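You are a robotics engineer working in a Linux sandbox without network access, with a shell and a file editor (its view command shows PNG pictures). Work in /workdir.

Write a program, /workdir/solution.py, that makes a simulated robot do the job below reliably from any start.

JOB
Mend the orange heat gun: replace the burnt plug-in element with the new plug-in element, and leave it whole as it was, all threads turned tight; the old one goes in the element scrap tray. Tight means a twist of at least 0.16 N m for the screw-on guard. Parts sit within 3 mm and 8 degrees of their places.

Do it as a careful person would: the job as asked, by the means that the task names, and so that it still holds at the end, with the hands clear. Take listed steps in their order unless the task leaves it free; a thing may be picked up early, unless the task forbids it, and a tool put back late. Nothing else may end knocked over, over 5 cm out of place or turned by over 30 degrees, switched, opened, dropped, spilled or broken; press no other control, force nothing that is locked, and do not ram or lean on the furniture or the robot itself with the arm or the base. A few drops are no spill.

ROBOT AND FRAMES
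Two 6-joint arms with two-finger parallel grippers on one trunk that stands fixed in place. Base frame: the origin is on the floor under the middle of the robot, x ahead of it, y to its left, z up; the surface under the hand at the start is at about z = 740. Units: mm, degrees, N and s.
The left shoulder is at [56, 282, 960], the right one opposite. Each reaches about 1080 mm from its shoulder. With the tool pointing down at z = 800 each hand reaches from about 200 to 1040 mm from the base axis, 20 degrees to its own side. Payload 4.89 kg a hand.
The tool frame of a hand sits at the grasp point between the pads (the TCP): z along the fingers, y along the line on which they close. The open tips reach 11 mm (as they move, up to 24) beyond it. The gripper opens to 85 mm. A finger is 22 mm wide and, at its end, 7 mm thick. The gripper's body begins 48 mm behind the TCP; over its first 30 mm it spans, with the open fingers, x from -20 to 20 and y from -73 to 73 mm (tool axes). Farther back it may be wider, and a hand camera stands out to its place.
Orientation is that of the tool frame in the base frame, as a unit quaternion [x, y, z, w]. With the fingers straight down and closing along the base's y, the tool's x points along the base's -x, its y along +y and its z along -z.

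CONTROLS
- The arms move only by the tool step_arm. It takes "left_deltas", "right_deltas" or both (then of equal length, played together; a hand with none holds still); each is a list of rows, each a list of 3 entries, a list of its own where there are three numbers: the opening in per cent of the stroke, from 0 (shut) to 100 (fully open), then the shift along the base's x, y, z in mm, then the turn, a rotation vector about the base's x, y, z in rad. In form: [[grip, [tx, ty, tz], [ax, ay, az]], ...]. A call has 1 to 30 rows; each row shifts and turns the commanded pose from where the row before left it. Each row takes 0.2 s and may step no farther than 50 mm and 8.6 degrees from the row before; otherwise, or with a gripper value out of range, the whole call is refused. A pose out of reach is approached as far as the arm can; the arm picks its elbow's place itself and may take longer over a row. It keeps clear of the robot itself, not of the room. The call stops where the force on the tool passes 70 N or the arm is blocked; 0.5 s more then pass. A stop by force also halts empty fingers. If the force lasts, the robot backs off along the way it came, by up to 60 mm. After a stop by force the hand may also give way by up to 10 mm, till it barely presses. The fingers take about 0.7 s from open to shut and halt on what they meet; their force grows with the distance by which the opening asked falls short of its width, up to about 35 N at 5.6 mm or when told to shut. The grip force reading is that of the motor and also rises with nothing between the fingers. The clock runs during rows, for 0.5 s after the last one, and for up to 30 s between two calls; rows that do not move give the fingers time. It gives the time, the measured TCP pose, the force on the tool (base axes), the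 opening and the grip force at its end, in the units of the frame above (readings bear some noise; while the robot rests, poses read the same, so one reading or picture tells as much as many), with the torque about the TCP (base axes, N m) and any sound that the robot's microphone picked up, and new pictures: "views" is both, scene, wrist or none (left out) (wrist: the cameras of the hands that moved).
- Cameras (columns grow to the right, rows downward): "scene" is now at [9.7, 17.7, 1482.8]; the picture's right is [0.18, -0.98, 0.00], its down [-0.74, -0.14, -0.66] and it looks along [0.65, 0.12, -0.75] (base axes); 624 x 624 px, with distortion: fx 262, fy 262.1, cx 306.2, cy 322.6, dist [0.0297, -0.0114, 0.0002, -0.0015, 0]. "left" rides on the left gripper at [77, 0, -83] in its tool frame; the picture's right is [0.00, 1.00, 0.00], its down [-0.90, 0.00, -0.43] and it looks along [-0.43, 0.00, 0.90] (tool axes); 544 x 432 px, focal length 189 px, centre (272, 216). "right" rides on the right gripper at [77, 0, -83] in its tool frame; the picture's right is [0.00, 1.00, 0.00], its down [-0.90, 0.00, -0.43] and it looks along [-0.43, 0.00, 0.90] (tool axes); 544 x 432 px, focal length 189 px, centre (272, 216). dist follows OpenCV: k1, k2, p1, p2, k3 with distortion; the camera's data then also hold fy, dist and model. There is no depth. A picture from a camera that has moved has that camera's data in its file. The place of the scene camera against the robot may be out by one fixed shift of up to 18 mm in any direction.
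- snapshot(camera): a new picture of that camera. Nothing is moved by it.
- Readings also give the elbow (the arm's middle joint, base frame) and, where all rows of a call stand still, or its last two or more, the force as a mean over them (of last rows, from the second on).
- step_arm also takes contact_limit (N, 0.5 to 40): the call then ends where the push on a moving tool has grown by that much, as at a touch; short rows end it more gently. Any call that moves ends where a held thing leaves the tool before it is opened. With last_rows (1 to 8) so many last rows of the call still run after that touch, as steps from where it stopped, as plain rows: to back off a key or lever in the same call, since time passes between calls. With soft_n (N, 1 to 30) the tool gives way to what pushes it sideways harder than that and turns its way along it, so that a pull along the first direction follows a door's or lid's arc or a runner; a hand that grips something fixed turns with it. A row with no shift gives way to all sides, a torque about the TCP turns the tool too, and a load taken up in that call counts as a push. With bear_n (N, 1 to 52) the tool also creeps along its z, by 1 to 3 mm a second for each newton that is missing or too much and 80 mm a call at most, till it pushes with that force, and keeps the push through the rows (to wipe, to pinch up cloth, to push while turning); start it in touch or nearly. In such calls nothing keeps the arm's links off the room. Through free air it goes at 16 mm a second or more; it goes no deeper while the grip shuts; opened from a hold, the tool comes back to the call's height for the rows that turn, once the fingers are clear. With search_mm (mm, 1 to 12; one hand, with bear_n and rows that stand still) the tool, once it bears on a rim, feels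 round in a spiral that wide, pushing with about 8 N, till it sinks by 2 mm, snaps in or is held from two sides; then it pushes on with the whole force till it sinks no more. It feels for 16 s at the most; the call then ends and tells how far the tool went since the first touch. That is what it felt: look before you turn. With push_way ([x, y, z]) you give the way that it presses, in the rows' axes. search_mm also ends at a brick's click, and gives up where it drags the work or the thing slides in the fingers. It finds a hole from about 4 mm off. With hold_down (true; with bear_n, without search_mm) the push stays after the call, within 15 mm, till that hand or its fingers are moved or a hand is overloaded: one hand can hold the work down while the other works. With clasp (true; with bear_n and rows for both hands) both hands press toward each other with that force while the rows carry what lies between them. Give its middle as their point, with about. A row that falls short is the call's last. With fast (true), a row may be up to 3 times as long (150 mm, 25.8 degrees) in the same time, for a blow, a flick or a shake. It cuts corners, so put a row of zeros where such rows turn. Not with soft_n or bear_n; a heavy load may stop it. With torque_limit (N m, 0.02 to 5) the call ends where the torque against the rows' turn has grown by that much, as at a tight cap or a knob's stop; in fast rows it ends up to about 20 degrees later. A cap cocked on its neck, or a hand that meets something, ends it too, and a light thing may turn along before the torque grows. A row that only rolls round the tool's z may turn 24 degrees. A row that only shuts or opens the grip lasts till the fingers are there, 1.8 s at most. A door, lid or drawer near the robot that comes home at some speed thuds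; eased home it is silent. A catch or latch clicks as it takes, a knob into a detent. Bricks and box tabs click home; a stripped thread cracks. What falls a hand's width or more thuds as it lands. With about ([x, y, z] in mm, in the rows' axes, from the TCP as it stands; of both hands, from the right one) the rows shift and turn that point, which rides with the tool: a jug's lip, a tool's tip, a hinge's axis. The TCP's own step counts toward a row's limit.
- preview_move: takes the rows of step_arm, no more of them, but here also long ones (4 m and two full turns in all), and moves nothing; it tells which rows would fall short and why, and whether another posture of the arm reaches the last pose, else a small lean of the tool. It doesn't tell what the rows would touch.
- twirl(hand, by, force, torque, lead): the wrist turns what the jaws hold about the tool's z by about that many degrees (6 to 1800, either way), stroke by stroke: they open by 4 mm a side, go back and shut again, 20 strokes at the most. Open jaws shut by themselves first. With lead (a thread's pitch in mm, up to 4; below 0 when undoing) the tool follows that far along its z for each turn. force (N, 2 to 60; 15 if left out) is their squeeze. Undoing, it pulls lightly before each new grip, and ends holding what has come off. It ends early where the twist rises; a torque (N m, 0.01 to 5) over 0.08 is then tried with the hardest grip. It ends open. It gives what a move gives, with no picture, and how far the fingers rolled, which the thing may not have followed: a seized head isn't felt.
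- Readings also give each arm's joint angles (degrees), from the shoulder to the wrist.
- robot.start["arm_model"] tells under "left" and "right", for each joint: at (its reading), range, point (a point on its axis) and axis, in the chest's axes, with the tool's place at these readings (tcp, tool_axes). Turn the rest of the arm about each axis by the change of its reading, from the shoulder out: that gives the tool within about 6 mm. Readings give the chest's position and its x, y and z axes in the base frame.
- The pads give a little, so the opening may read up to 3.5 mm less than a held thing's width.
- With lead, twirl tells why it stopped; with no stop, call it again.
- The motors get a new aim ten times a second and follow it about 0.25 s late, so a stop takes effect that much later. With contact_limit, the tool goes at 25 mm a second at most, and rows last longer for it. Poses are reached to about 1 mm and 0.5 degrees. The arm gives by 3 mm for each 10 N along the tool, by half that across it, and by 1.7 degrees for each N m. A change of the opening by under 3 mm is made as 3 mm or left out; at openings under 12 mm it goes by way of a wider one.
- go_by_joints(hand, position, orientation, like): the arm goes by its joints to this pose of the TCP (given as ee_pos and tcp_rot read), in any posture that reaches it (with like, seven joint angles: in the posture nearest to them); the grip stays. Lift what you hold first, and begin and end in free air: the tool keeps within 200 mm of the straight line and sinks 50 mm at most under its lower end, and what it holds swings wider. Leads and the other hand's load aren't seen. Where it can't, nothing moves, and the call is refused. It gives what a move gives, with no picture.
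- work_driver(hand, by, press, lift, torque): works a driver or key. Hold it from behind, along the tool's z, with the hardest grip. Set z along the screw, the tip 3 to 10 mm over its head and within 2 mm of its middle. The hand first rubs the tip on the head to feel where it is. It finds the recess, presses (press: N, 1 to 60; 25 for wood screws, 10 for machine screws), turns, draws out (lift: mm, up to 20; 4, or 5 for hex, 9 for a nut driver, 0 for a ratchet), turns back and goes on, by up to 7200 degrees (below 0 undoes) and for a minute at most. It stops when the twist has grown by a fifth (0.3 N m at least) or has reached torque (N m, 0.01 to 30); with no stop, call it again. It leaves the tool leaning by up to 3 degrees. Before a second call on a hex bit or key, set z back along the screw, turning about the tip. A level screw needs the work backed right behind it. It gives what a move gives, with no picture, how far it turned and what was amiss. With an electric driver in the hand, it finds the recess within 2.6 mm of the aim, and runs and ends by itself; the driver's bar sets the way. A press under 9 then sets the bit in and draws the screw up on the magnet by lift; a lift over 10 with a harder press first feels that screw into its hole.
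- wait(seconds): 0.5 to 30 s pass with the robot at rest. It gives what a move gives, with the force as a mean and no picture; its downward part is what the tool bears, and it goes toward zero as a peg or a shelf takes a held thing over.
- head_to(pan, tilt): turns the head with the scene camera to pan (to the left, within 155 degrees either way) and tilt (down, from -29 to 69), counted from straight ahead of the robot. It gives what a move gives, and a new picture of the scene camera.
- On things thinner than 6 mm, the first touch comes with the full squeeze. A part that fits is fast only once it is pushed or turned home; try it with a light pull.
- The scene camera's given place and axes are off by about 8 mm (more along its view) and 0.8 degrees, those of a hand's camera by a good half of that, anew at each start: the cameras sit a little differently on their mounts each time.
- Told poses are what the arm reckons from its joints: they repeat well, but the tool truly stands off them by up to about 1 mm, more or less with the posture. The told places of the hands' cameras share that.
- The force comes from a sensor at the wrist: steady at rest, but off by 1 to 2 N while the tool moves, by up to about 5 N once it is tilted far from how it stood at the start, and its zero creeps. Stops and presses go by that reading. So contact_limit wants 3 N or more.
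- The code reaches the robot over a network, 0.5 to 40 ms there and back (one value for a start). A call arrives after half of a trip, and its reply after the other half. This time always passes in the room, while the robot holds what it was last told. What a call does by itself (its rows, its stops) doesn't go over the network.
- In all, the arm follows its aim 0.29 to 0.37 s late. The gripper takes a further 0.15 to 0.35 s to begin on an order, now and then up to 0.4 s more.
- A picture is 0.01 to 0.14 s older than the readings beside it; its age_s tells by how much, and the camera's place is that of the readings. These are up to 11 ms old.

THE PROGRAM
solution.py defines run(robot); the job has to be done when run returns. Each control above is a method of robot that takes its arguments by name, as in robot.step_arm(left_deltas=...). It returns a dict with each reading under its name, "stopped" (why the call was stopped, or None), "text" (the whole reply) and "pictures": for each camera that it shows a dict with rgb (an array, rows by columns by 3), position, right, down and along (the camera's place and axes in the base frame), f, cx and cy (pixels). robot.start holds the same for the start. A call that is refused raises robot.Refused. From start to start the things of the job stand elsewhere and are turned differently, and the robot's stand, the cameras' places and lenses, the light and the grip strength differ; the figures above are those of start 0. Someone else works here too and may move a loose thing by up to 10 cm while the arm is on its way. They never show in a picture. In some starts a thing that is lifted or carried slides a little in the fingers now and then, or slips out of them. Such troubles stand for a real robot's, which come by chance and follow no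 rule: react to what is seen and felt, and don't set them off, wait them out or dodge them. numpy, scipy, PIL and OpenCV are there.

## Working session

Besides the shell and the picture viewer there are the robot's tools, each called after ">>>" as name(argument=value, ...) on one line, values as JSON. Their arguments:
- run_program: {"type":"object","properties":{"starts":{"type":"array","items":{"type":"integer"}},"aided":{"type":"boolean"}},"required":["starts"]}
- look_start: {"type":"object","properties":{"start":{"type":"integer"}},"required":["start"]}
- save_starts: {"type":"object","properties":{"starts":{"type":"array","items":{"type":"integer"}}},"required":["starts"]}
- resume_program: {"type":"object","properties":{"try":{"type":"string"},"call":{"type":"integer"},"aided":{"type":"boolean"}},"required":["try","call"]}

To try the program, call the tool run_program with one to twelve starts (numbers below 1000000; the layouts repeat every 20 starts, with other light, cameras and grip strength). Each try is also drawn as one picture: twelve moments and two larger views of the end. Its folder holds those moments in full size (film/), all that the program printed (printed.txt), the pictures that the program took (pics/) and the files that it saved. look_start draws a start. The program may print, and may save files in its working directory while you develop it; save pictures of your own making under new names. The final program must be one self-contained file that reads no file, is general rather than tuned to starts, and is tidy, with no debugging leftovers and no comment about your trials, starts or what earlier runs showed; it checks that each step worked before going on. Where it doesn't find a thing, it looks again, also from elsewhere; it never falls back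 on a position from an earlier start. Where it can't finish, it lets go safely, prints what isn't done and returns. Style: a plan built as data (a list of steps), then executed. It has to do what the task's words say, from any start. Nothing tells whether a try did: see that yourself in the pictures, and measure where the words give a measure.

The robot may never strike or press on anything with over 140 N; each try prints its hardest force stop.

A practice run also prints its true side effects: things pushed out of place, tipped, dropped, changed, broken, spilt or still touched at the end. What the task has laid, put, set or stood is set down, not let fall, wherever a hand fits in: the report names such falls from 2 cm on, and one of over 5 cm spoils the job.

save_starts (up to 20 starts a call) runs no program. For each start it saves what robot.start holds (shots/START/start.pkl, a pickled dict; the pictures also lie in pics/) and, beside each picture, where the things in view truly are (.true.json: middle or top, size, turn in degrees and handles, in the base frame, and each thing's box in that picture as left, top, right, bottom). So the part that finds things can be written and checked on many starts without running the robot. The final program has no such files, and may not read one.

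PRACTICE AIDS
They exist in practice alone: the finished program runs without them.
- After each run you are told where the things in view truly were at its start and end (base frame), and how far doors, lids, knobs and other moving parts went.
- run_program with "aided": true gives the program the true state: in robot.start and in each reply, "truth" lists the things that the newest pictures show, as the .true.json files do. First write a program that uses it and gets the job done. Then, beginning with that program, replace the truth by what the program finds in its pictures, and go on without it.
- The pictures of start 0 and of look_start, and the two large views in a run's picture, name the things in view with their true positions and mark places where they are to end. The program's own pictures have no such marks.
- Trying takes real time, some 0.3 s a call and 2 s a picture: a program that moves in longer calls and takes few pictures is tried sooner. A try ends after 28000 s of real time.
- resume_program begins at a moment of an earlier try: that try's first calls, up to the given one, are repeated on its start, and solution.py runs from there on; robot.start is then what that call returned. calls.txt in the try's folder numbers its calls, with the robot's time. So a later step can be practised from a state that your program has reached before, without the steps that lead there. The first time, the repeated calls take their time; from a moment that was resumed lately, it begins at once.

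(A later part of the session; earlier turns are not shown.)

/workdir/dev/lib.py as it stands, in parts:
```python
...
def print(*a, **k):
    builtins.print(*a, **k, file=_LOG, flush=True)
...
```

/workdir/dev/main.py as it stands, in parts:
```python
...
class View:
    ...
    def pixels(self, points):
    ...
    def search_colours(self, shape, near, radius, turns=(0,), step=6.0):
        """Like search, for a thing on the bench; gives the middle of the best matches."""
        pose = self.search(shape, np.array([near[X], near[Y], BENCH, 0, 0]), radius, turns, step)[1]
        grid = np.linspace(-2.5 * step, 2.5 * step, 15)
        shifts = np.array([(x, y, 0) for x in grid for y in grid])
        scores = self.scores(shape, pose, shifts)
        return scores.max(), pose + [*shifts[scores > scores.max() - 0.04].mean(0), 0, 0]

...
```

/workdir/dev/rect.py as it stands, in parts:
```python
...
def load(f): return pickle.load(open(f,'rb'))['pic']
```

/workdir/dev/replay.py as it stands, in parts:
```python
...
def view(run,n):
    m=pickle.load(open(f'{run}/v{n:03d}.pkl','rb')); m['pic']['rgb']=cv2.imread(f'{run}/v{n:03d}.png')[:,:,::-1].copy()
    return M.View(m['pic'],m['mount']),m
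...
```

```bash
cd /workdir && sed -n 800,1160p dev/main.py
```

```text
    def held_pose(self):
        hand, hold = self.right, self.hold
        heading = self.hand_heading()
        lean = -np.degrees(np.arcsin(hand.rotation[Z, 0]))
        return np.array([*(hand.position + hand.rotation @ hold.top), heading + hold.spin, lean - hold.lean])

    def hand_for(self, pose):
        """The hand's position and rotation that put the held part upright at the pose."""
        rotation = tool(pose[HEADING] - self.hold.spin, self.hold.lean)
        return pose[:3] - rotation @ self.hold.top, rotation

    @property
    def jaw_offset(self):
        return float(np.median(self.jaw_offsets or [0.0]))

    def grip_point(self, part, pose, rotation):
        """Where the TCP has to be for the jaws to shut evenly on the part."""
        return pose[:3] + (part.grip - part.height) * UP - self.jaw_offset * rotation[:, 1]

    def close_on(self, part, pose):
        """Shut the jaws; True if they have the part that stands at the pose."""
        hand = self.right
        hand.set_opening(0)
        if abs(hand.width - part.width) > 2.5:
            return False
        top = hand.rotation.T @ (pose[:3] - hand.position)
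        top[Y] = self.jaw_offset
        spin = fold(pose[HEADING] - self.hand_heading(), 360 if part.shape.round else 180)
        self.hold = Hold(part, top, spin, self.lean)
        self.places.pop(part, None)
        return True

    def grasp(self, part, pose, heading):
        """Grip the part that stands at the pose; False if it is no longer there."""
        hand = self.right
        rotation = tool(heading, self.lean)
        target = self.grip_point(part, pose, rotation)
        hand.opening = part.width + 24
        hand.settle([*target[:2], pose[Z] + 26], rotation)
        seen = self.sight(part.shape, pose, 6)
        if not seen or distance(seen[1], pose) > 3 or hand.move(target, rotation, touch=5):
            hand.move_z(pose[Z] + HOVER)
            return False
        hand.settle(target, rotation)
        if not self.close_on(part, pose):
            self.release(part)
            return False
        self.note_hold()
        return True

    def note_hold(self):
        """See where the jaws have put the part, and keep its look to compare with."""
        hand, hold, view = self.right, self.hold, self.look()
        shape, seen = hold.part.shape, self.held_pose()
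        if not shape.round:
            seen = view.search(shape, seen, 2.5, np.arange(-10, 11, 2.5))[1]
        seen = self.fit_in_hand(view, seen)
        self.jaw_offsets.append(np.clip((seen[:3] - hand.position) @ hand.rotation[:, 1], -2.5, 2.5))
        hold.top[Y] = self.jaw_offset
        hold.spin = seen[HEADING] - self.hand_heading()
        hold.bias = seen - self.held_pose()
        hold.patch = view.patch(self.nearest_edge(), 9, 13)

    def fit_in_hand(self, view, pose):
        shape = self.hold.part.shape
        return fit([view], shape, pose, (X, Y, Z, TILT) if shape in (RIM, BORE) else (X, Y))

    def nearest_edge(self):
        """The point of the held part's solid top that is nearest to the camera."""
        pose = self.held_pose()
        if self.hold.part is NOZZLE:
            return pose[:3] + turn('z', pose[HEADING] - HALF_FACET) @ [24, 0, 0]
        return pose[:3] + turn('z', self.hand_heading()) @ [13, 0, 0]

    def check_grip(self):
        if self.right.width < self.hold.part.width - 8:
            raise Dropped('the part is no longer in the hand')

    def check_hold(self):
        """Look at the part in the hand; True if it still sits as it was gripped."""
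        self.check_grip()
        hold, shape = self.hold, self.hold.part.shape
        view, expected = self.look(), self.held_pose() + hold.bias
        if shape in (RIM, BORE):
            seen = self.fit_in_hand(view, expected)
            return (view.support(shape, seen) > 0.55 and distance(seen, expected) < 1.8
                    and abs(seen[Z] - expected[Z]) < 3.5 and abs(seen[TILT] - expected[TILT]) < 2.5)
        likeness = cv2.matchTemplate(view.patch(self.nearest_edge(), 12, 38), hold.patch, cv2.TM_CCOEFF_NORMED).max(1)
        return likeness.max() > 0.6 and abs(likeness.argmax() - len(likeness) // 2) <= 3

    def release(self, part):
        hand = self.right
        hand.set_opening(part.width + 22)
        self.hold = None
        hand.move_z(hand.position[Z] + part.height - part.grip + HOVER)

    def carry_to(self, pose, gap):
        """Bring the held part to a gap over the pose."""
        position, rotation = self.hand_for(pose)
        self.go(position + gap * UP, rotation)

    def set_down(self, pose):
        """Stand the held part at the pose and see that it stays."""
        part = self.hold.part
        self.carry_to(pose, 45)
        self.check_grip()
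        position, rotation = self.hand_for(pose)
        if not self.right.move(position - 12 * UP, rotation, touch=4):
            raise Trouble(f'the {part.name} did not meet the surface')
        self.release(part)
        self.places[part] = pose
        seen = self.sight(part.shape, pose, 25, range(-12, 13, 3))
        self.places[part] = seen[1] if seen else self.locate(part)

    def park(self, part):
        self.set_down(self.free_spot(part))

    def pick_up(self, part):
        """Grip a part that stands loose, with the hand square to it."""
        for _ in range(6):
            pose = self.locate(part)
            if self.grasp(part, pose, self.grip_heading(part, pose)):
                self.right.move_z(self.right.position[Z] + 40)
                if abs(self.hold.spin) < 10:
                    return
                self.park(part)
        raise Trouble(f'the {part.name} cannot be gripped')

    def find_dropped(self, part):
        """Look for a part that has slipped out: it stands on the bench, or is back on the gun."""
        self.hold = None
        self.right.set_opening(part.width + 24)
        guess = np.array([*self.right.position[:2], self.bench + part.height, self.heading, 0.0])
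        pose = self.seek(part.shape, guess, 130)
        if pose is not None:
            self.places[part] = pose
        elif distance(guess, self.axis) > 40:
            raise Trouble(f'the {part.name} has fallen and is not to be seen standing')

    # ---- taking apart

    def remove(self, part, take_off, put_away):
        """Take the part off the gun and put it away; fetch it again if it slips out."""
        for _ in range(5):
            try:
                if part in self.places:
                    self.pick_up(part)
                else:
                    take_off(self, part)
                put_away(self, part)
                return
            except Dropped:
                self.find_dropped(part)
        raise Trouble(f'the {part.name} keeps slipping out of the fingers')

    def grip_on_gun(self, part):
        for _ in range(3):
            pose = self.measure_built_in(part)
            if self.grasp(part, pose, pose[HEADING]):
                return
        raise Trouble(f'the {part.name} cannot be gripped')

    def pull_off(self, part):
        """Pull a push fit apart, the left hand pressing down as hard as the right one pulls."""
        left, right = self.left, self.right
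        if not self.hold:
            self.grip_on_gun(part)
        unloaded, pressed = right.force()[Z], 3.0
        left.play([left.row(-pressed * UP)])
        try:
            for _ in range(20):
                press = 2.0 if pressed < 14 and unloaded - right.reading('wrist_force')[Z] > 0.9 * pressed else 0.0
                pressed += press
                right.play([right.row(2.5 * UP), right.row()],
                           left_deltas=left.count([left.row(-press * UP), left.row()]))
                if right.position[Z] > self.bench + part.below + part.grip + 2:
                    return
            raise Trouble(f'the {part.name} does not come off')
        finally:
            left.play([left.row(pressed * UP)])

    def draw_up(self, part):
        """Lift the held part clear of what it sits on; False if it is caught."""
        return not self.right.move_z(self.bench + part.below + part.grip + 5, touch=18)

    def lift_off(self, part):
        self.grip_on_gun(part)
        if not self.draw_up(part):
            raise Trouble(f'the {part.name} does not come off')

    def centre_on_guard(self, rise):
        """Put the open hand round the guard, square to it, at whatever roll it has."""
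        hand = self.right
        hand.opening = GUARD.width + 16
        hand.settle([*self.axis, self.bench + GUARD.seat + GUARD.grip + 1 + rise], tool(self.hand_heading()))

    def unscrew(self, part):
        """Undo the guard, let it rest on its thread and take it with the hand's working lean."""
        hand = self.right
        self.measure_built_in(TUBE)
        target = np.array([*self.axis, self.bench + part.seat + part.grip + 1])
        hand.move(target + 28 * UP, tool(self.heading))
        if hand.move(target, touch=5):
            raise Trouble('the hand does not get round the guard')
        resting = self.on_gun(part.seat + part.height + GUARD_PITCH * GUARD_TURNS - 1)
        rotation = tool(self.heading, self.lean)
        target = self.grip_point(part, resting, rotation)
        for _ in range(8):
            self.centre_on_guard(0)
            why, _ = hand.twirl(by=-405, force=30, lead=-GUARD_PITCH)
            if 'come off' not in why:
                continue
            hand.move([*self.axis, target[Z] - 5], touch=4)
            hand.set_opening(part.width + 16)
            hand.settle(target - UP, rotation)
            if self.close_on(part, resting) and self.draw_up(part):
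                return
            hand.set_opening(part.width + 16)
            self.hold = None
        raise Trouble('the guard does not come off its thread')

    def scrap(self, part):
        """Stand the part in the middle of the tray, once the tray is seen to stand still."""
        for _ in range(6):
            pose = np.array([*self.tray[:2], self.bench + TRAY_FLOOR + part.height, self.heading, 0.0])
            self.carry_to(pose, 110)
            score, seen = self.look().search_colours(TRAY, self.tray, 140, range(0, 180, 12))
            if score > 0.55 and distance(seen, self.tray) < 9:
                self.set_down(pose)
                return
            self.tray = seen if score > 0.55 else self.find_tray(self.tray, 250)
        raise Trouble('the scrap tray does not stand still')

    # ---- building up

    def fit_part(self, part, base, fasten, take_off):
        """Fetch the part, lower it onto the shape that tops the gun and fasten it.

        If it does not go on or does not sit right, it is put down and gripped afresh.
        """
        for _ in range(6):
            if part not in self.places:
                self.remove(part, take_off, Job.park)
            seat = self.measure_on_gun(base, part.below, f'seat of the {part.name}')
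            seat[Z], seat[HEADING] = self.bench + part.seat + part.height, self.heading
            try:
                self.pick_up(part)
                self.right.clicked = False
                if not self.lower_onto(part, seat):
                    self.park(part)
                elif fasten(self, part):
                    return
            except Dropped:
                self.find_dropped(part)
        raise Trouble(f'the {part.name} does not go onto its seat')

    def lower_onto(self, part, seat):
        """True once the part is down on its seat; a firmer push tells rubbing from a miss."""
        hand, over = self.right, part.below - part.seat
        self.carry_to(seat, over + CLEARANCE)
        if not self.check_hold():
            return False
        hand.move_z(hand.aim[Z] - CLEARANCE + 7)
        for aside in ((0, 0), (0, 1.3), (0, -1.3), (1.3, 0), (-1.3, 0)):
            position, rotation = self.hand_for(seat + [*aside, 0, 0, 0])
            hand.settle([*position[:2], hand.aim[Z]], rotation)
            for push in (4, 10):
                hand.move(position - 4 * UP, rotation, touch=push)
                if hand.position[Z] < position[Z] + part.play:
                    return True
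            hand.move_z(hand.position[Z] + 5)
        return False

    def leave_seated(self, part):
        """Let go of the part; True if it is then seen to sit in its place."""
        self.release(part)
        pose = self.measure_built_in(part)
        square = part.shape.round or abs(fold(pose[HEADING] - self.heading, 180)) < 5
        return square and abs(pose[Z] - self.bench - part.seat - part.height) < 2.2

    def push_home(self, part):
        hand = self.right
        for _ in range(18):
            last = hand.clicked or hand.reading('wrist_force')[Z] > 48
            hand.play([hand.row(-2 * UP), hand.row()])
            if last:
                break
        hand.play([hand.row((hand.position - hand.aim - 1) * UP), hand.row()])
        return hand.clicked and self.leave_seated(part)

    def screw_tight(self, part):
        """Turn the guard till the twist is reached; True if that is at the end of its thread."""
        hand = self.right
        hand.set_opening(part.width + 16)
        self.hold = None
        turned, tight = 0.0, False
        while not tight and turned < 360 * (GUARD_TURNS + 3):
            self.centre_on_guard(2)
            why, rolled = hand.twirl(by=405, force=20, lead=GUARD_PITCH, torque=GUARD_TORQUE)
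            turned, tight = turned + max(rolled, 45), 'torque asked' in why
        hand.set_opening(part.width + 24)
        hand.move_z(self.bench + TUBE.seat + TUBE.height + 18)
        hand.move(hand.aim, tool(self.heading, self.lean))
        return tight and turned > 360 * (GUARD_TURNS - 0.6)

    def check_gun(self):
        pose = self.measure_built_in(NOZZLE)
        if abs(pose[Z] - self.bench - NOZZLE.seat - NOZZLE.height) > 2.5:
            raise Trouble('the gun does not stand as it did')

    def withdraw(self):
        self.right.travel(self.gun_frame(-150, -200, self.ceiling + 60 - self.bench), tool(self.heading), self.ceiling)

    def give_up(self):
        """Put down what is held and take both hands away, as far as that can be done."""
        for action in (lambda: self.hold and self.park(self.hold.part),
                       lambda: self.right.set_opening(STROKE),
                       lambda: self.axis is not None and self.withdraw(),
                       self.let_go_of_gun):
            try:
                action()
            except (Trouble, self.robot.Refused) as trouble:
                print(f'While letting go: {trouble}')


PLAN = [
    ('find the gun', Job.find_gun),
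    ('find the new element', Job.find_new_element),
    ('calibrate the hand camera', Job.calibrate_camera),
    ('measure the gun', Job.measure_gun),
    ('find the tray and room for the parts', Job.survey_bench),
    ('hold the gun', Job.hold_gun),
    ('pull the nozzle off', Job.remove, NOZZLE, Job.pull_off, Job.park),
    ('unscrew the guard', Job.remove, GUARD, Job.unscrew, Job.park),
    ('lift the tube and its sleeve off', Job.remove, TUBE, Job.lift_off, Job.park),
    ('pull the burnt element out and scrap it', Job.remove, BURNT, Job.pull_off, Job.scrap),
    ('plug the new element in', Job.fit_part, NEW, SOCKET, Job.push_home, Job.pull_off),
    ('put the tube and its sleeve back', Job.fit_part, TUBE, CAP, Job.leave_seated, Job.lift_off),
    ('screw the guard on tight', Job.fit_part, GUARD, RIM, Job.screw_tight, Job.unscrew),
    ('push the nozzle on', Job.fit_part, NOZZLE, RIM, Job.push_home, Job.pull_off),
    ('let go of the gun', Job.let_go_of_gun),
    ('check the gun', Job.check_gun),
    ('take the hands away', Job.withdraw),
]


def run(robot):
    job = Job(robot)
    for index, (words, action, *arguments) in enumerate(PLAN):
        try:
            action(job, *arguments)
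        except (Trouble, robot.Refused) as trouble:
            print(f'Could not {words}: {trouble}.')
            job.give_up()
            print('Not done: ' + '; '.join(step[0] for step in PLAN[index:]) + '.')
            return
    print('The heat gun is mended.')
```

```bash
cd /workdir && cat dev/wrap.py dev/mk.sh dev/mkx.sh dev/x_drop.py dev/summ.py dev/ed.py dev/t7.py dev/t8.py dev/mont.py dev/replay.py; ls runs | tail -40
```

```text
# ======== development wrapper (logging only) ========
SHAPES = {'slot': SLOT, 'rim': RIM, 'bore': BORE, 'cap': CAP, 'socket': SOCKET, **{'side_' + p.name[:3]: p.side.shape for p in (NOZZLE, GUARD, TUBE, BURNT, NEW)}}
import builtins as _b, pickle as _pk, time as _t, traceback as _tb
np.set_printoptions(suppress=True, linewidth=250, precision=2)
_LOG = open('log.txt', 'a'); _TR = {}; _N = [0]
def _log(*a): _b.print(*a, file=_LOG, flush=True)
def _truth(n):
    key = {'outlet tube': 'tube', 'burnt element': 'burnt', 'new element': 'new p'}.get(n, n)
    o = [o for k, o in _TR.items() if key in k]
    return ' '.join(f"T[{key} {o['centre']} top {o['foot_top_z'][1]} yaw {o['yaw']} tilt {o['tilt']}]" for o in o[:1]).replace('.0', '')
class _Spy:
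    def __init__(s, robot): s._r = robot; s.start = robot.start; s.Refused = robot.Refused; s.seen(robot.start)
    def seen(s, r):
        for o in r.get('truth') or []:
            if 'centre' in o: _TR[o['name']] = o
        r.pop('truth', None)
    def __getattr__(s, name):
        def f(**k):
            r = getattr(s._r, name)(**k); _N[0] += 1; tr = r.get('truth'); s.seen(r)
            h = 'left' if 'left_deltas' in k and 'right_deltas' not in k else 'right'
            if name == 'snapshot':
                pic = dict(r['pictures'][k['camera']]); fn = 'v%03d' % _N[0]
                cv2.imwrite(fn + '.png', pic.pop('rgb')[:, :, ::-1]); _pk.dump(dict(pic=pic, p=_JOB[0].right.position, R=_JOB[0].right.rotation, truth=tr, mount=_JOB[0].mount), open(fn + '.pkl', 'wb'))
                _log(f'  #{_N[0]} snapshot'); return r
            if name == 'preview_move': _log(f'  #{_N[0]} preview', r['text'][:300].replace('\n', '|')); return r
            x = ' | '.join(l for l in r['text'].split('\n') if not l.startswith(('clock', 'left_', 'right_', 'chest', 'head ', 'right joints', 'left joints')))
            x = x.replace("the force on the tool changed by as much as was asked; the commanded pose now lies on the row's line, as far along as the tool got", 'TOUCH')
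            R = Rotation.from_quat(r[h + '_tcp_rot']).as_matrix()
            hd = np.degrees(np.arctan2(R[1, 0], R[0, 0])); both = f" L={r['left_ee_pos']} {r['left_wrist_force']}" if 'left_deltas' in k and 'right_deltas' in k else ''
            e = ''
            if name == 'step_arm' and h == 'right' and not r['stopped']:
                arm = _JOB[0].right; a, A = arm.aim, arm.attitude
                for _, sh, sp in k['right_deltas']: a = a + sh; A = Rotation.from_rotvec(sp).as_matrix() @ A
                e = f" e={(np.array(r['right_ee_pos']) - a).round(1).tolist()}{np.degrees(spin_between(A, R)).round(1).tolist()}"
            _log(f"  #{_N[0]} [{r['clock']:.0f}] {h[0]} {name[:5]}{'*' if 'contact_limit' in k else ''} p={r[h + '_ee_pos']} h={hd:.1f} z={np.degrees(R[:2, 2]).round(1).tolist()} j7={r[h + '_joint angles'][-1]} f={r[h + '_wrist_force']} w={r[h + '_width']}{e}{both}".replace(', ', ' '), '## ' + x[:400] if x else '')
            return r
        return f
def _show(v):
    if isinstance(v, Part): return v.name
    if isinstance(v, Shape): return [k for k, s in {**SHAPES, 'gun': GUN, 'spare': SPARE, 'tray': TRAY}.items() if s is v][0]
    if isinstance(v, View): return 'view'
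    if isinstance(v, tuple) and v and isinstance(v[0], View): return _show(v[1])
    if isinstance(v, (tuple, list)): return '(' + ' '.join(map(_show, v)) + ')'
    if isinstance(v, (float, np.floating)): return f'{v:.2f}'
    return ' '.join(str(v).split())
def _trace(cls, name, before=False):
    f = getattr(cls, name)
    def g(s, *a, **k):
        if before: _log(f'> {name}', *map(_show, a))
        r = f(s, *a, **k)
        t = [_truth(x.name) for x in a if isinstance(x, Part)] + [_truth(x) for x in a if isinstance(x, str)]
        if name in ('check_hold', 'fit_in_hand') and s.hold: t = [_truth(s.hold.part.name), 'expected', _show(s.held_pose()), 'bias', _show(s.hold.bias)]
        if name == 'sight' and r: t = ['support %.2f' % r[0].support(a[0], r[1])]
        if name == 'fit_in_hand': t += ['support %.2f' % a[0].support(s.hold.part.shape, r)]
        _log(f'< {name}', *map(_show, a[:1]), '->', _show(r), *t)
        return r
    setattr(cls, name, g)
for _n in ('sight', 'measure_on_gun', 'check_hold', 'fit_in_hand', 'locate', 'grip_heading', 'free_spot', 'leave_seated'): _trace(Job, _n)
for _n in ('seek', 'grasp', 'set_down', 'lower_onto', 'pick_up', 'find_dropped'): _trace(Job, _n, True)
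_trace(View, 'search_colours')
_fm = fit_mount
def fit_mount(s, c):
    r = _fm(s, c); _log('< mount', r[0], r[1], [round(v.support(CAP, r[1]), 2) for v, _ in s]); return r
_JOB = []; _init = Job.__init__
def _i(s, robot): _init(s, robot); _JOB.append(s)
Job.__init__ = _i
def _step(words, f):
    def g(job, *a):
        _log('=====', words); return f(job, *a)
    return g
PLAN = [(w, _step(w, f), *a) for w, f, *a in PLAN][:_STEPS]
_run = run
def run(robot):
    try: _run(_Spy(robot))
    except Exception: _log(_tb.format_exc()); raise
    _log('FINAL', *[_truth(n) for n in ('nozzle', 'guard', 'tube', 'sleeve', 'new p', 'burnt', 'body')], 'lean', _JOB[0].lean, 'jaw', np.array(_JOB[0].jaw_offsets))
#!/bin/bash
# usage: mk.sh [steps] [extra python]
cd /workdir; { cat dev/main.py; echo "_STEPS = ${1:-99}"; echo -e "$2"; cat dev/wrap.py; } > solution.py; python3 -c "
import ast;ast.parse(open('/workdir/solution.py').read())"
#!/bin/bash
cd /workdir; { cat dev/main.py; echo "_STEPS = 99"; cat dev/$1; cat dev/wrap.py; } > solution.py; python3 -c "
import ast;ast.parse(open('/workdir/solution.py').read())"

# throwaway: drop each part, then photograph it
_rng = np.random.default_rng()
def _drop(job, pose):
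    hand, part = job.right, job.hold.part
    if part is BURNT: pose = job.free_spot(part)
    job.go(np.array([pose[0] + 30, pose[1] - 10, job.bench + 190 + part.grip]), tool(job.heading + _rng.uniform(-60, 60), _rng.choice([-25, 25])))
    hand.set_opening(STROKE); job.hold = None
    hand.call('wait', seconds=3)
    job.places[part] = pose
    job.go(np.array([pose[0], pose[1], job.ceiling]), tool(job.heading)); job.look()
def _photos(job):
    job.let_go_of_gun()
    for key in ('nozzle', 'guard', 'tube', 'burnt', 'new p'):
        o = [o for k, o in _TR.items() if key in k][0]; c = np.array(o['centre'], float); _log('PHOTO', key, o)
        if c[2] < 700: continue
        for dx, dy, h, hd in ((-60, 40, 320, -82), (0, 77, 190, -90), (77, 0, 120, -180)):
            p = np.array([c[0] + dx, c[1] + dy, 740 + h])
            if job.clearance(p, tool(hd), 85) < 0: p[2] = job.ceiling
            try: job.go(p, tool(hd)); job.look()
            except Trouble as t: _log(t)
def _dropnew(job):
    job.pick_up(NEW); _drop(job, job.free_spot(NEW))
Job.set_down = _drop
PLAN = PLAN[:10] + [('drop new', _dropnew), ('photos', _photos)]
import sys,re,glob,collections
for run in sorted(glob.glob('/workdir/runs/%s_*'%sys.argv[1]),key=lambda r:int(r.split('start')[-1])):
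    try: L=open(run+'/log.txt').read().split('\n')
    except: print(run,open(run+'/printed.txt').read()[:300]); continue
    ev=[];step=''
    for l in L:
        if l.startswith('====='): step=' '.join(l.split()[1:4])
        for key,lab in (('< check_hold -> False','slid'),('> seek','seek'),('> find_dropped','DROP'),('-> None$','none'),('< grasp.*-> False','nograsp'),('< lower_onto.*-> False','nolower'),('< leave_seated.*-> False','noseat'),('out of reach','REACH'),('Traceback','TRACE'),('thud','thud'),('force on the tool passed|blocked','FORCE')):
            if re.search(key,l) and (lab!='none' or l.startswith('< sight')): ev.append((step,lab))
    c=collections.Counter(ev); last=[l for l in L if re.match(r'\s+#\d+ \[',l)][-1].split()[:2]
    print(run.split('/')[-1],last,open(run+'/printed.txt').read().strip().split('\n')[0][:130]); print('    ',', '.join(f'{s}:{k}x{n}' for (s,k),n in c.items()))
    if len(sys.argv)>2: print('    ',[l for l in L if l.startswith('FINAL')][0][6:].replace('T[','[').replace(' tilt 0',''))
class Ed:
    def __init__(s,p='/workdir/dev/main.py'): s.p=p; s.s=open(p).read()
    def between(s,a,b): i=s.s.index(a); return s.s[i:s.s.index(b,i)]
    def rep(s,old,new):
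        assert s.s.count(old)==1,(s.s.count(old),old[:80]); s.s=s.s.replace(old,new)
    def block(s,a,b,new): s.rep(s.between(a,b),new)
    def save(s): open(s.p,'w').write(s.s)
from replay import *
from t6 import photos
import time
P={'nozzle':M.NOZZLE,'guard':M.GUARD,'tube':M.TUBE,'burnt':M.BURNT,'new p':M.NEW}
items=[(r,k,o,n) for r in sorted(glob.glob('/workdir/runs/028_*')) for k,o,n in photos(r)]
items+=[('/workdir/runs/027_start18','nozzle',dict(centre=[539,-38,754],tilt=114),n) for n in (280,285,290,295)]
items+=[('/workdir/runs/028_start7','guard',dict(centre=[866,-224,769],tilt=98),n) for n in (146,162)]
tiles=[]
for run,key,o,n in sorted(items,key=lambda i:i[1]):
    v,m=view(run,n); part=P[key]; c=np.array(o['centre'],float); sh=part.side.shape
    s,p=v.search_colours(sh,c,50,range(0,360,10),step=2.5)
    s2,p2=v.search(sh,p+[*(M.turn('z',p[3])@[part.height-2*part.side.grip,0,0]),180,0],20,range(-20,21,10),2.5)
    mid=p[:2]+(M.turn('z',p[3])@[(part.height/2-part.side.grip)*np.sin(np.radians(part.side.tilt)),0,0])[:2]
    t=time.time(); s3,p3=v.search(sh,np.array([*c[:2],740,0,0]),400,range(0,360,20),7,taken=[c+[dx,dy,0] for dx in range(-60,61,20) for dy in range(-60,61,20)])
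    print(run[-2:],key,n,'tilt',o['tilt'],'s=%.2f flip %.2f'%(s,s2),'err',mid-c[:2],'hd',p[3],'| false %.2f'%s3,p3[:2],'%.1fs'%(time.time()-t))
from replay import *
from t6 import photos
items=[(r,k,o,n) for r in sorted(glob.glob('/workdir/runs/028_*')) for k,o,n in photos(r) if k=='nozzle']
items+=[('/workdir/runs/027_start18','nozzle',dict(centre=[539,-38,754],tilt=114),n) for n in (280,295)]
items+=[('/workdir/runs/028_start7','guard',dict(centre=[866,-224,769],tilt=98),n) for n in (146,162)]
items+=[('/workdir/runs/028_start7','nozzle',dict(centre=[347,162,754],tilt=98),n) for n in (109,)] if 0 else []
t=[]
for run,key,o,n in items:
    v,m=view(run,n); c=np.array(o['centre'],float)
    g=np.arange(-50,50,0.5); P=np.stack(np.meshgrid(g,g[::-1]),-1); P=np.dstack([P+c[:2],np.full(P.shape[:2],c[2])])
    px=v.pixels(P).astype(np.float32)
    im=cv2.remap(v.picture['rgb'][:,:,::-1].copy(),px,None,cv2.INTER_CUBIC)
    gr=v.layers['green']/(v.layers['light']+8); gr=gr/np.median(gr[v.layers['bench']>0])
    a=cv2.remap(np.clip(gr*170+30,0,255).astype(np.uint8),px,None,cv2.INTER_LINEAR); b=cv2.remap(((v.layers['bench']+1)*127).astype(np.uint8),px,None,cv2.INTER_LINEAR)
    cv2.putText(im,f'{run[-2:]} {n}',(2,12),0,0.45,(0,255,255))
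    t.append(np.hstack([im,cv2.cvtColor(a,8),cv2.cvtColor(b,8)]))
while len(t)%2: t.append(t[0]*0)
cv2.imwrite('/workdir/pics/lying.png',np.vstack([np.hstack(t[i:i+2]) for i in range(0,len(t),2)]))
import sys,cv2,numpy as np
# usage: mont.py out cols scale [crop x0,y0,x1,y1|-] files...
out,cols,sc,crop=sys.argv[1],int(sys.argv[2]),float(sys.argv[3]),sys.argv[4]
ims=[]
for f in sys.argv[5:]:
    im=cv2.imread(f)
    if crop!='-':
        x0,y0,x1,y1=map(int,crop.split(',')); im=im[y0:y1,x0:x1]
    im=cv2.resize(im,None,fx=sc,fy=sc,interpolation=cv2.INTER_CUBIC if sc>=1 else cv2.INTER_AREA)
    lab=f.replace('runs/','').replace('.png','').replace('/pics','').replace('/files','')
    cv2.putText(im,lab[-34:],(3,14),0,0.45,(0,255,255),1)
    ims.append(im)
h=max(i.shape[0] for i in ims); w=max(i.shape[1] for i in ims)
ims=[cv2.copyMakeBorder(i,0,h-i.shape[0],0,w-i.shape[1],0) for i in ims]
while len(ims)%cols: ims.append(np.zeros_like(ims[0]))
cv2.imwrite(out,np.vstack([np.hstack(ims[i:i+cols]) for i in range(0,len(ims),cols)]))
import re,glob,sys,pickle,cv2,numpy as np,importlib
sys.path.insert(0,'/workdir/dev'); import main as M
np.set_printoptions(suppress=True,precision=2,linewidth=200)
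def view(run,n):
    m=pickle.load(open(f'{run}/v{n:03d}.pkl','rb')); m['pic']['rgb']=cv2.imread(f'{run}/v{n:03d}.png')[:,:,::-1].copy()
    return M.View(m['pic'],m['mount']),m
def sights(run,shape):
    last=None;step='';out=[]
    for l in open(f'{run}/log.txt'):
        if l.startswith('====='): step=l[6:].strip()
        k=re.match(r'\s+#(\d+) snap',l)
        if k: n=int(k[1])
        k=re.match(r'< sight (\w+) -> (None|\[.*?\])',l)
        if k and k[1]==shape:
            if k[2]!='None': last=np.array(k[2][1:-1].split(),float)
            if last is not None: out.append((step,n,last.copy(),k[2]!='None'))
    return out
014_start3
015_start3
016_start3
017_start3
018_start10
018_start11
018_start12
018_start5
018_start6
018_start7
018_start8
018_start9
019_start16
020_start16
021_start16
022_start16
023_start16
024_start1
024_start16
024_start2
024_start5
025_start5
026_start11
026_start13
026_start14
026_start15
026_start17
026_start2
026_start4
026_start5
027_start13
027_start15
027_start17
027_start18
027_start2
027_start4
028_start0
028_start10
028_start4
028_start7
```

```bash
cd /workdir && cp dev/main.py solution.py && grep -n "free_spot\|=====\|find_dropped\|grip_heading" runs/027_start15/log.txt | cut -c1-200 | head -50; grep -n "search_colours" runs/028_start7/log.txt | cut -c1-200; ls runs/028_start7 | head -80 | tr '\n' ' '
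```

```text
1:===== find the gun
5:===== find the new element
10:===== calibrate the hand camera
33:===== measure the gun
53:===== find the tray and room for the parts
55:===== hold the gun
64:===== pull the nozzle off
94:< free_spot nozzle -> [420.17 26.01 799.88 -82.6 0. ] T[nozzle [652, 70, 1011] top 1040 yaw -90 tilt 0]
97:> find_dropped nozzle
123:< find_dropped nozzle -> None T[nozzle [653, 70, 1004] top 1035 yaw -92 tilt 4]
150:< free_spot nozzle -> [420.17 56.01 799.88 -82.6 0. ] T[nozzle [655, 70, 1014] top 1044 yaw -94 tilt 1]
161:===== unscrew the guard
187:< free_spot guard -> [ 495.17 -303.99 796.88 -82.6 0. ] T[guard [651, 70, 1014] top 1042 yaw -11 tilt 0]
198:===== lift the tube and its sleeve off
220:< free_spot outlet tube -> [510.17 126.01 839.88 -82.6 0. ] T[tube [651, 70, 1016] top 1065 yaw -91 tilt 0]
231:===== pull the burnt element out and scrap it
274:===== plug the new element in
286:< grip_heading new element -> -82.60 T[new p [730, -100, 788] top 833 yaw -90 tilt 0]
293:< grip_heading new element -> -82.60 T[new p [730, -100, 788] top 833 yaw -90 tilt 0]
337:===== put the tube and its sleeve back
347:< grip_heading outlet tube -> -97.60 T[tube [510, 125, 789] top 838 yaw -91 tilt 0]
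354:< grip_heading outlet tube -> -97.60 T[tube [510, 125, 789] top 838 yaw -91 tilt 0]
366:> find_dropped outlet tube
375:< find_dropped outlet tube -> None T[tube [505, 147, 789] top 838 yaw -68 tilt 0]
386:< grip_heading outlet tube -> -112.60 T[tube [505, 147, 789] top 838 yaw -68 tilt 0]
393:< grip_heading outlet tube -> -112.60 T[tube [505, 147, 789] top 838 yaw -68 tilt 0]
407:< free_spot outlet tube -> [510.17 126.01 839.88 -82.6 0. ] T[tube [505, 147, 829] top 878 yaw -68 tilt 0]
417:< grip_heading outlet tube -> -97.60 T[tube [509, 125, 789] top 838 yaw -68 tilt 0]
422:< grip_heading outlet tube -> -97.60 T[tube [509, 125, 789] top 838 yaw -68 tilt 0]
434:< free_spot outlet tube -> [510.17 126.01 839.88 -82.6 0. ] T[tube [509, 125, 830] top 879 yaw -68 tilt 0]
444:< grip_heading outlet tube -> -97.60 T[tube [510, 125, 789] top 838 yaw -68 tilt 0]
449:< grip_heading outlet tube -> -97.60 T[tube [510, 125, 789] top 838 yaw -68 tilt 0]
463:< free_spot outlet tube -> [510.17 126.01 839.88 -82.6 0. ] T[tube [510, 125, 829] top 878 yaw -68 tilt 0]
473:< grip_heading outlet tube -> -97.60 T[tube [510, 125, 789] top 838 yaw -68 tilt 0]
478:< grip_heading outlet tube -> -97.60 T[tube [510, 125, 789] top 838 yaw -68 tilt 0]
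492:< free_spot outlet tube -> [510.17 126.01 839.88 -82.6 0. ] T[tube [510, 125, 829] top 878 yaw -68 tilt 0]
502:< grip_heading outlet tube -> -97.60 T[tube [510, 125, 789] top 838 yaw -68 tilt 0]
507:< grip_heading outlet tube -> -97.60 T[tube [510, 125, 789] top 838 yaw -68 tilt 0]
519:< free_spot outlet tube -> [510.17 126.01 839.88 -82.6 0. ] T[tube [509, 125, 829] top 878 yaw -68 tilt 0]
529:< grip_heading outlet tube -> -97.60 T[tube [510, 125, 789] top 838 yaw -68 tilt 0]
534:< grip_heading outlet tube -> -97.60 T[tube [510, 125, 789] top 838 yaw -68 tilt 0]
546:< free_spot outlet tube -> [510.17 126.01 839.88 -82.6 0. ] T[tube [509, 125, 829] top 878 yaw -68 tilt 0]
2:< search_colours gun -> (0.86 [617.52 72.19 740. 0. 0. ])
3:< search_colours gun -> (0.74 [586. 73.14 740. 0. 0. ])
4:< search_colours gun -> (0.64 [571.71 70.86 740. -15. 0. ])
9:< search_colours spare -> (1.00 [670. -96.44 740. 0. 0. ])
51:< search_colours tray -> (0.96 [ 565.28 -221.39 740. 108. 0. ])
202:< search_colours tray -> (0.71 [ 557.33 -243.2 740. 24. 0. ])
205:< search_colours tray -> (0.66 [ 579.19 -251.99 740. 108. 0. ])
208:< search_colours tray -> (0.59 [ 568.26 -224.13 740. 108. 0. ])
213:< search_colours tray -> (0.71 [ 557.18 -243.66 740. 24. 0. ])
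216:< search_colours tray -> (0.62 [ 583.32 -250.37 740. 120. 0. ])
219:< search_colours tray -> (0.58 [ 581.18 -263.44 740. 108. 0. ])
calls.txt film film.png log.txt pics printed.txt solution.py v003.pkl v003.png v006.pkl v006.png v008.pkl v008.png v010.pkl v010.png v012.pkl v012.png v014.pkl v014.png v016.pkl v016.png v018.pkl v018.png v028.pkl v028.png v030.pkl v030.png v034.pkl v034.png v042.pkl v042.png v044.pkl v044.png v047.pkl v047.png v051.pkl v051.png v070.pkl v070.png v073.pkl v073.png v075.pkl v075.png v097.pkl v097.png v100.pkl v100.png v102.pkl v102.png v105.pkl v105.png v109.pkl v109.png v118.pkl v118.png v121.pkl v121.png v123.pkl v123.png v126.pkl v126.png v130.pkl v130.png v142.pkl v142.png v144.pkl v144.png v146.pkl v146.png v150.pkl v150.png v152.pkl v152.png v154.pkl v154.png v162.pkl v162.png 
```

```bash
cd /workdir && python3 dev/mont.py pics/m.png 3 1 - runs/028_start7/v142.png runs/028_start7/v146.png runs/028_start7/v150.png runs/028_start7/v154.png runs/027_start15/v004.png runs/027_start15/v003.png 2>&1 | tail -2; ls runs/027_start15 | head -8
```

```text
cv2.error: OpenCV(4.12.0) /io/opencv/modules/imgproc/src/resize.cpp:4208: error: (-215:Assertion failed) !ssize.empty() in function 'resize'

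calls.txt
film
film.png
log.txt
pics
printed.txt
solution.py
v003.pkl
```

```bash
cd /workdir && python3 dev/mont.py pics/m.png 3 1 - runs/028_start7/v142.png runs/028_start7/v144.png runs/028_start7/v146.png runs/028_start7/v150.png runs/028_start7/v154.png runs/027_start15/v003.png 2>&1 | tail -2
```

```text
(no output)
```

View /workdir/pics/m.png

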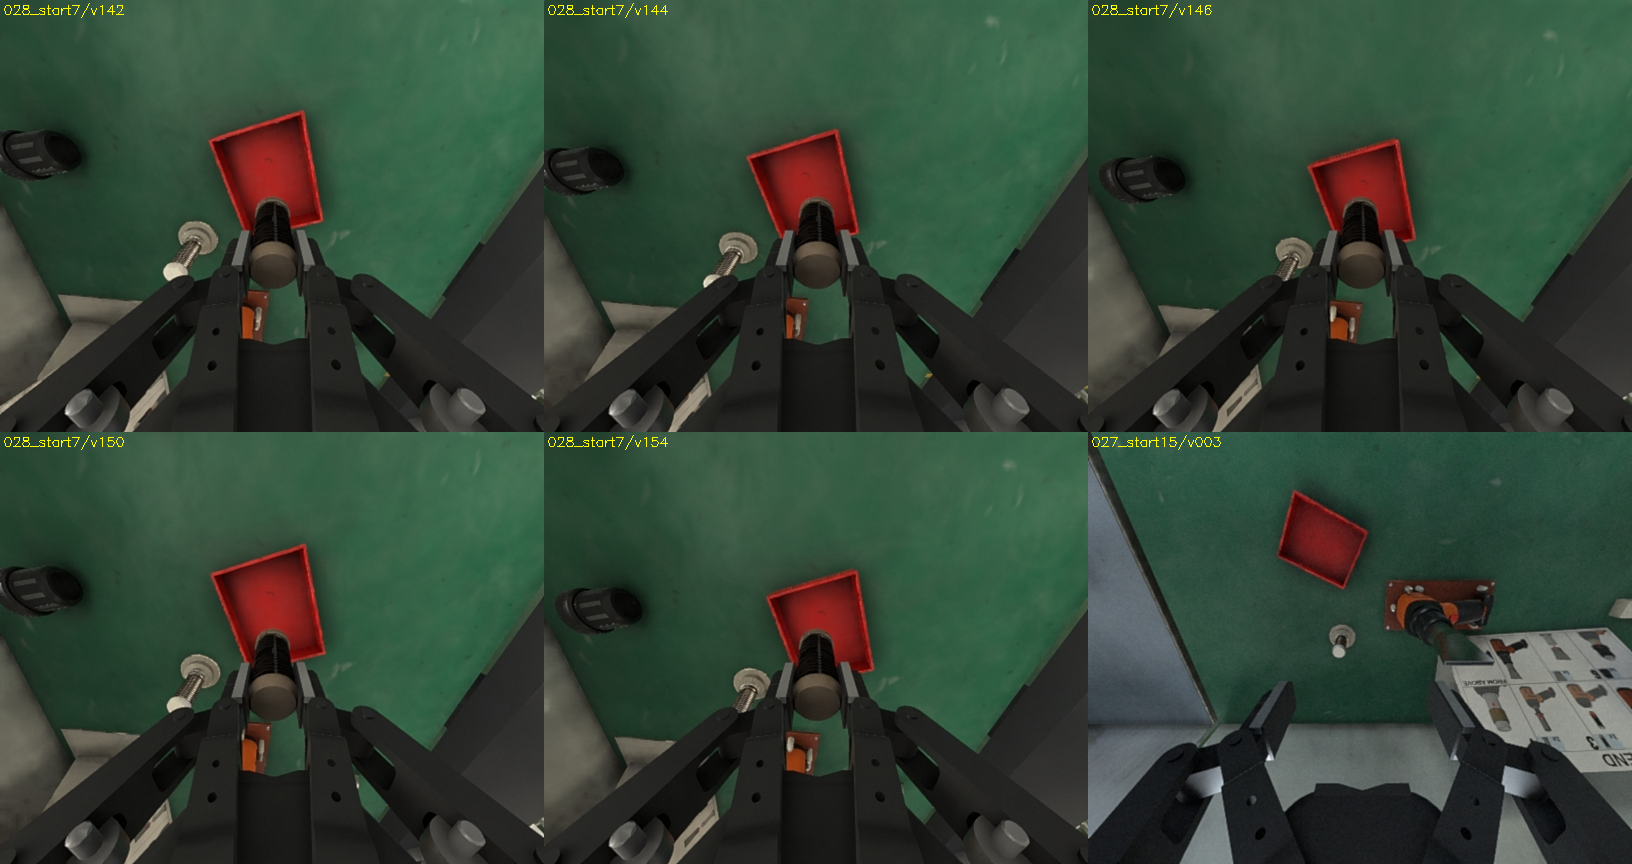

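```bash
cd /workdir/dev && cat > t9.py <<'E'
from replay import *
for run in ['/workdir/runs/028_start7']+sorted(glob.glob('/workdir/runs/02[67]_*')):
    L=open(run+'/log.txt').read().split('\n'); step=''; first=None
    for l in L:
        if l.startswith('====='): step=l
        k=re.match(r'\s+#(\d+) snap',l)
        if k: n=int(k[1])
        k=re.match(r'< search_colours tray -> \((\S+) \[(.*)\]',l)
        if k:
            p=np.array(k[2].split(),float)
            if first is None: first=p; continue
            v,m=view(run,n)
            foot=m['p']+m['R']@[0,0,83]
            row=int(v.pixels(foot+m['R']@[15,0,0])[1])
            v.layers['red'][row-3:]=0
            s,q=v.search_colours(M.TRAY,first,140,range(0,180,12))
            t=[o for o in (m['truth'] or []) if 'tray' in o['name']]
            print(run[-11:],n,row,'old',k[1],p[:2]-first[:2],'new %.2f'%s,q[:2]-first[:2],q[3]-first[3],t and np.array(t[0]['centre'][:2])-q[:2])
E
python3 t9.py
```

```text
Traceback (most recent call last):
  File "/workdir/dev/t9.py", line 18, in <module>
    print(run[-11:],n,row,'old',k[1],p[:2]-first[:2],'new %.2f'%s,q[:2]-first[:2],q[3]-first[3],t and np.array(t[0]['centre'][:2])-q[:2])
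                                                                                                               ~~~~^^^^^^^^^^
KeyError: 'centre'
```

```bash
cd /workdir/dev && sed -i "s/if 'tray' in o\['name'\]\]/if 'tray' in o['name'] and 'centre' in o]/" t9.py && python3 t9.py; python3 - <<'E'
import pickle
m=pickle.load(open('/workdir/runs/028_start7/v142.pkl','rb'))
for o in m['truth']: print({k:v for k,v in o.items() if k not in('box','handles')})
E
```

```text
/028_start7 142 192 old 0.71 [ -7.95 -21.81] new 0.56 [ -6.48 -22.21] -84.0 [ 6.2 21.6]
/028_start7 144 191 old 0.66 [ 13.91 -30.6 ] new 0.43 [5.46 0.94] 0.0 [-5.74 -1.55]
/028_start7 146 191 old 0.59 [ 2.98 -2.74] new 0.39 [ 21.17 -10.49] -84.0 [-21.45   9.88]
/028_start7 150 191 old 0.71 [ -8.1  -22.27] new 0.55 [ -6.89 -23.64] -84.0 [ 6.61 23.03]
/028_start7 152 192 old 0.62 [ 18.04 -28.98] new 0.44 [5.88 1.19] 0.0 [-6.16 -1.8 ]
/028_start7 154 191 old 0.58 [ 15.9  -42.05] new 0.41 [ 21.86 -10.93] -84.0 [-22.14  10.32]
026_start11 134 199 old 0.87 [ 0.54 -4.39] new 0.58 [ 0.   -3.86] 0.0 [0.52 0.73]
026_start13 145 194 old 0.75 [-0.58 -0.2 ] new 0.56 [  7.19 -23.29] 84.0 [-5.52 24.16]
026_start14 137 197 old 0.83 [-2.95 -4.39] new 0.61 [-1.77 -2.74] 0.0 [0.13 1.56]
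/026_start2 135 196 old 0.79 [-1.19 -2.02] new 0.56 [-1.36 -1.91] 0.0 [-0.04  0.3 ]
/026_start4 136 194 old 0.79 [-2.42 -3.05] new 0.59 [ 0.88 -1.67] 0.0 [0.87 1.77]
/026_start5 138 199 old 0.86 [-0.54 -2.68] new 0.60 [-0.48 -4.81] 0.0 [1.88 5.3 ]
027_start13 147 194 old 0.77 [-1.35 -0.89] new 0.58 [-1.29 -0.86] 0.0 [2.52 1.16]
027_start15 183 196 old 0.80 [-2.15 -1.07] new 0.58 [-21. -10.] 96.0 [20.83  7.42]
027_start17 146 200 old 0.86 [ 0.54 -3.58] new 0.58 [-0.13 -2.6 ] 0.0 [-0.47  0.2 ]
027_start18 148 192 old 0.71 [ 0.58 -1.17] new 0.60 [ 19.79 -16.57] -96.0 [-19.71  16.51]
/027_start2 142 196 old 0.79 [-1.19 -0.84] new 0.56 [ -5.64 -32.79] 0.0 [ 3.94 31.93]
/027_start4 140 194 old 0.83 [-2.14 -3.5 ] new 0.59 [ 0.88 -1.13] 0.0 [1.09 0.88]
{'name': 'flanged outlet tube', 'centre': [467.0, 306.0, 761.0], 'size': [48.0, 48.0, 98.0], 'yaw': 82.0, 'tilt': 94, 'foot_top_z': [724.0, 797.0]}
{'name': 'new plug-in element', 'centre': [680.0, -100.0, 788.0], 'size': [31.0, 31.0, 90.0], 'yaw': -90.0, 'tilt': 0, 'foot_top_z': [743.0, 833.0]}
{'name': 'screw-on guard', 'centre': [866.0, -224.0, 769.0], 'size': [62.0, 62.0, 55.0], 'yaw': 113.0, 'tilt': 98, 'foot_top_z': [722.0, 816.0]}
{'name': 'wide nozzle', 'centre': [347.0, 162.0, 754.0], 'size': [56.0, 41.0, 58.0], 'yaw': 100.0, 'tilt': 114, 'foot_top_z': [724.0, 785.0]}
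{'name': 'burnt plug-in element', 'centre': [563.0, -221.0, 899.0], 'size': [31.0, 31.0, 90.0], 'yaw': -90.0, 'tilt': 0, 'foot_top_z': [854.0, 945.0]}
{'name': 'element scrap tray', 'top': [565.0, -222.0, 744.0], 'size': [138.0, 108.0], 'yaw': -67.0}
{'name': 'stripped gun body', 'centre': [601.0, 135.0, 815.0], 'size': [202.0, 72.0, 134.0], 'yaw': -90.0, 'tilt': 0, 'foot_top_z': [748.0, 882.0]}
{'name': 'element scrap tray', 'centre': [565.0, -222.0, 757.0], 'size': [150.0, 120.0, 35.0], 'yaw': -67.0, 'tilt': 0, 'foot_top_z': [740.0, 775.0]}
{'name': 'hot end leaflet', 'centre': [881.0, 286.0, 873.0], 'size': [420.0, 193.0, 265.0], 'yaw': -91.0, 'tilt': 0, 'foot_top_z': [740.0, 1005.0]}
```

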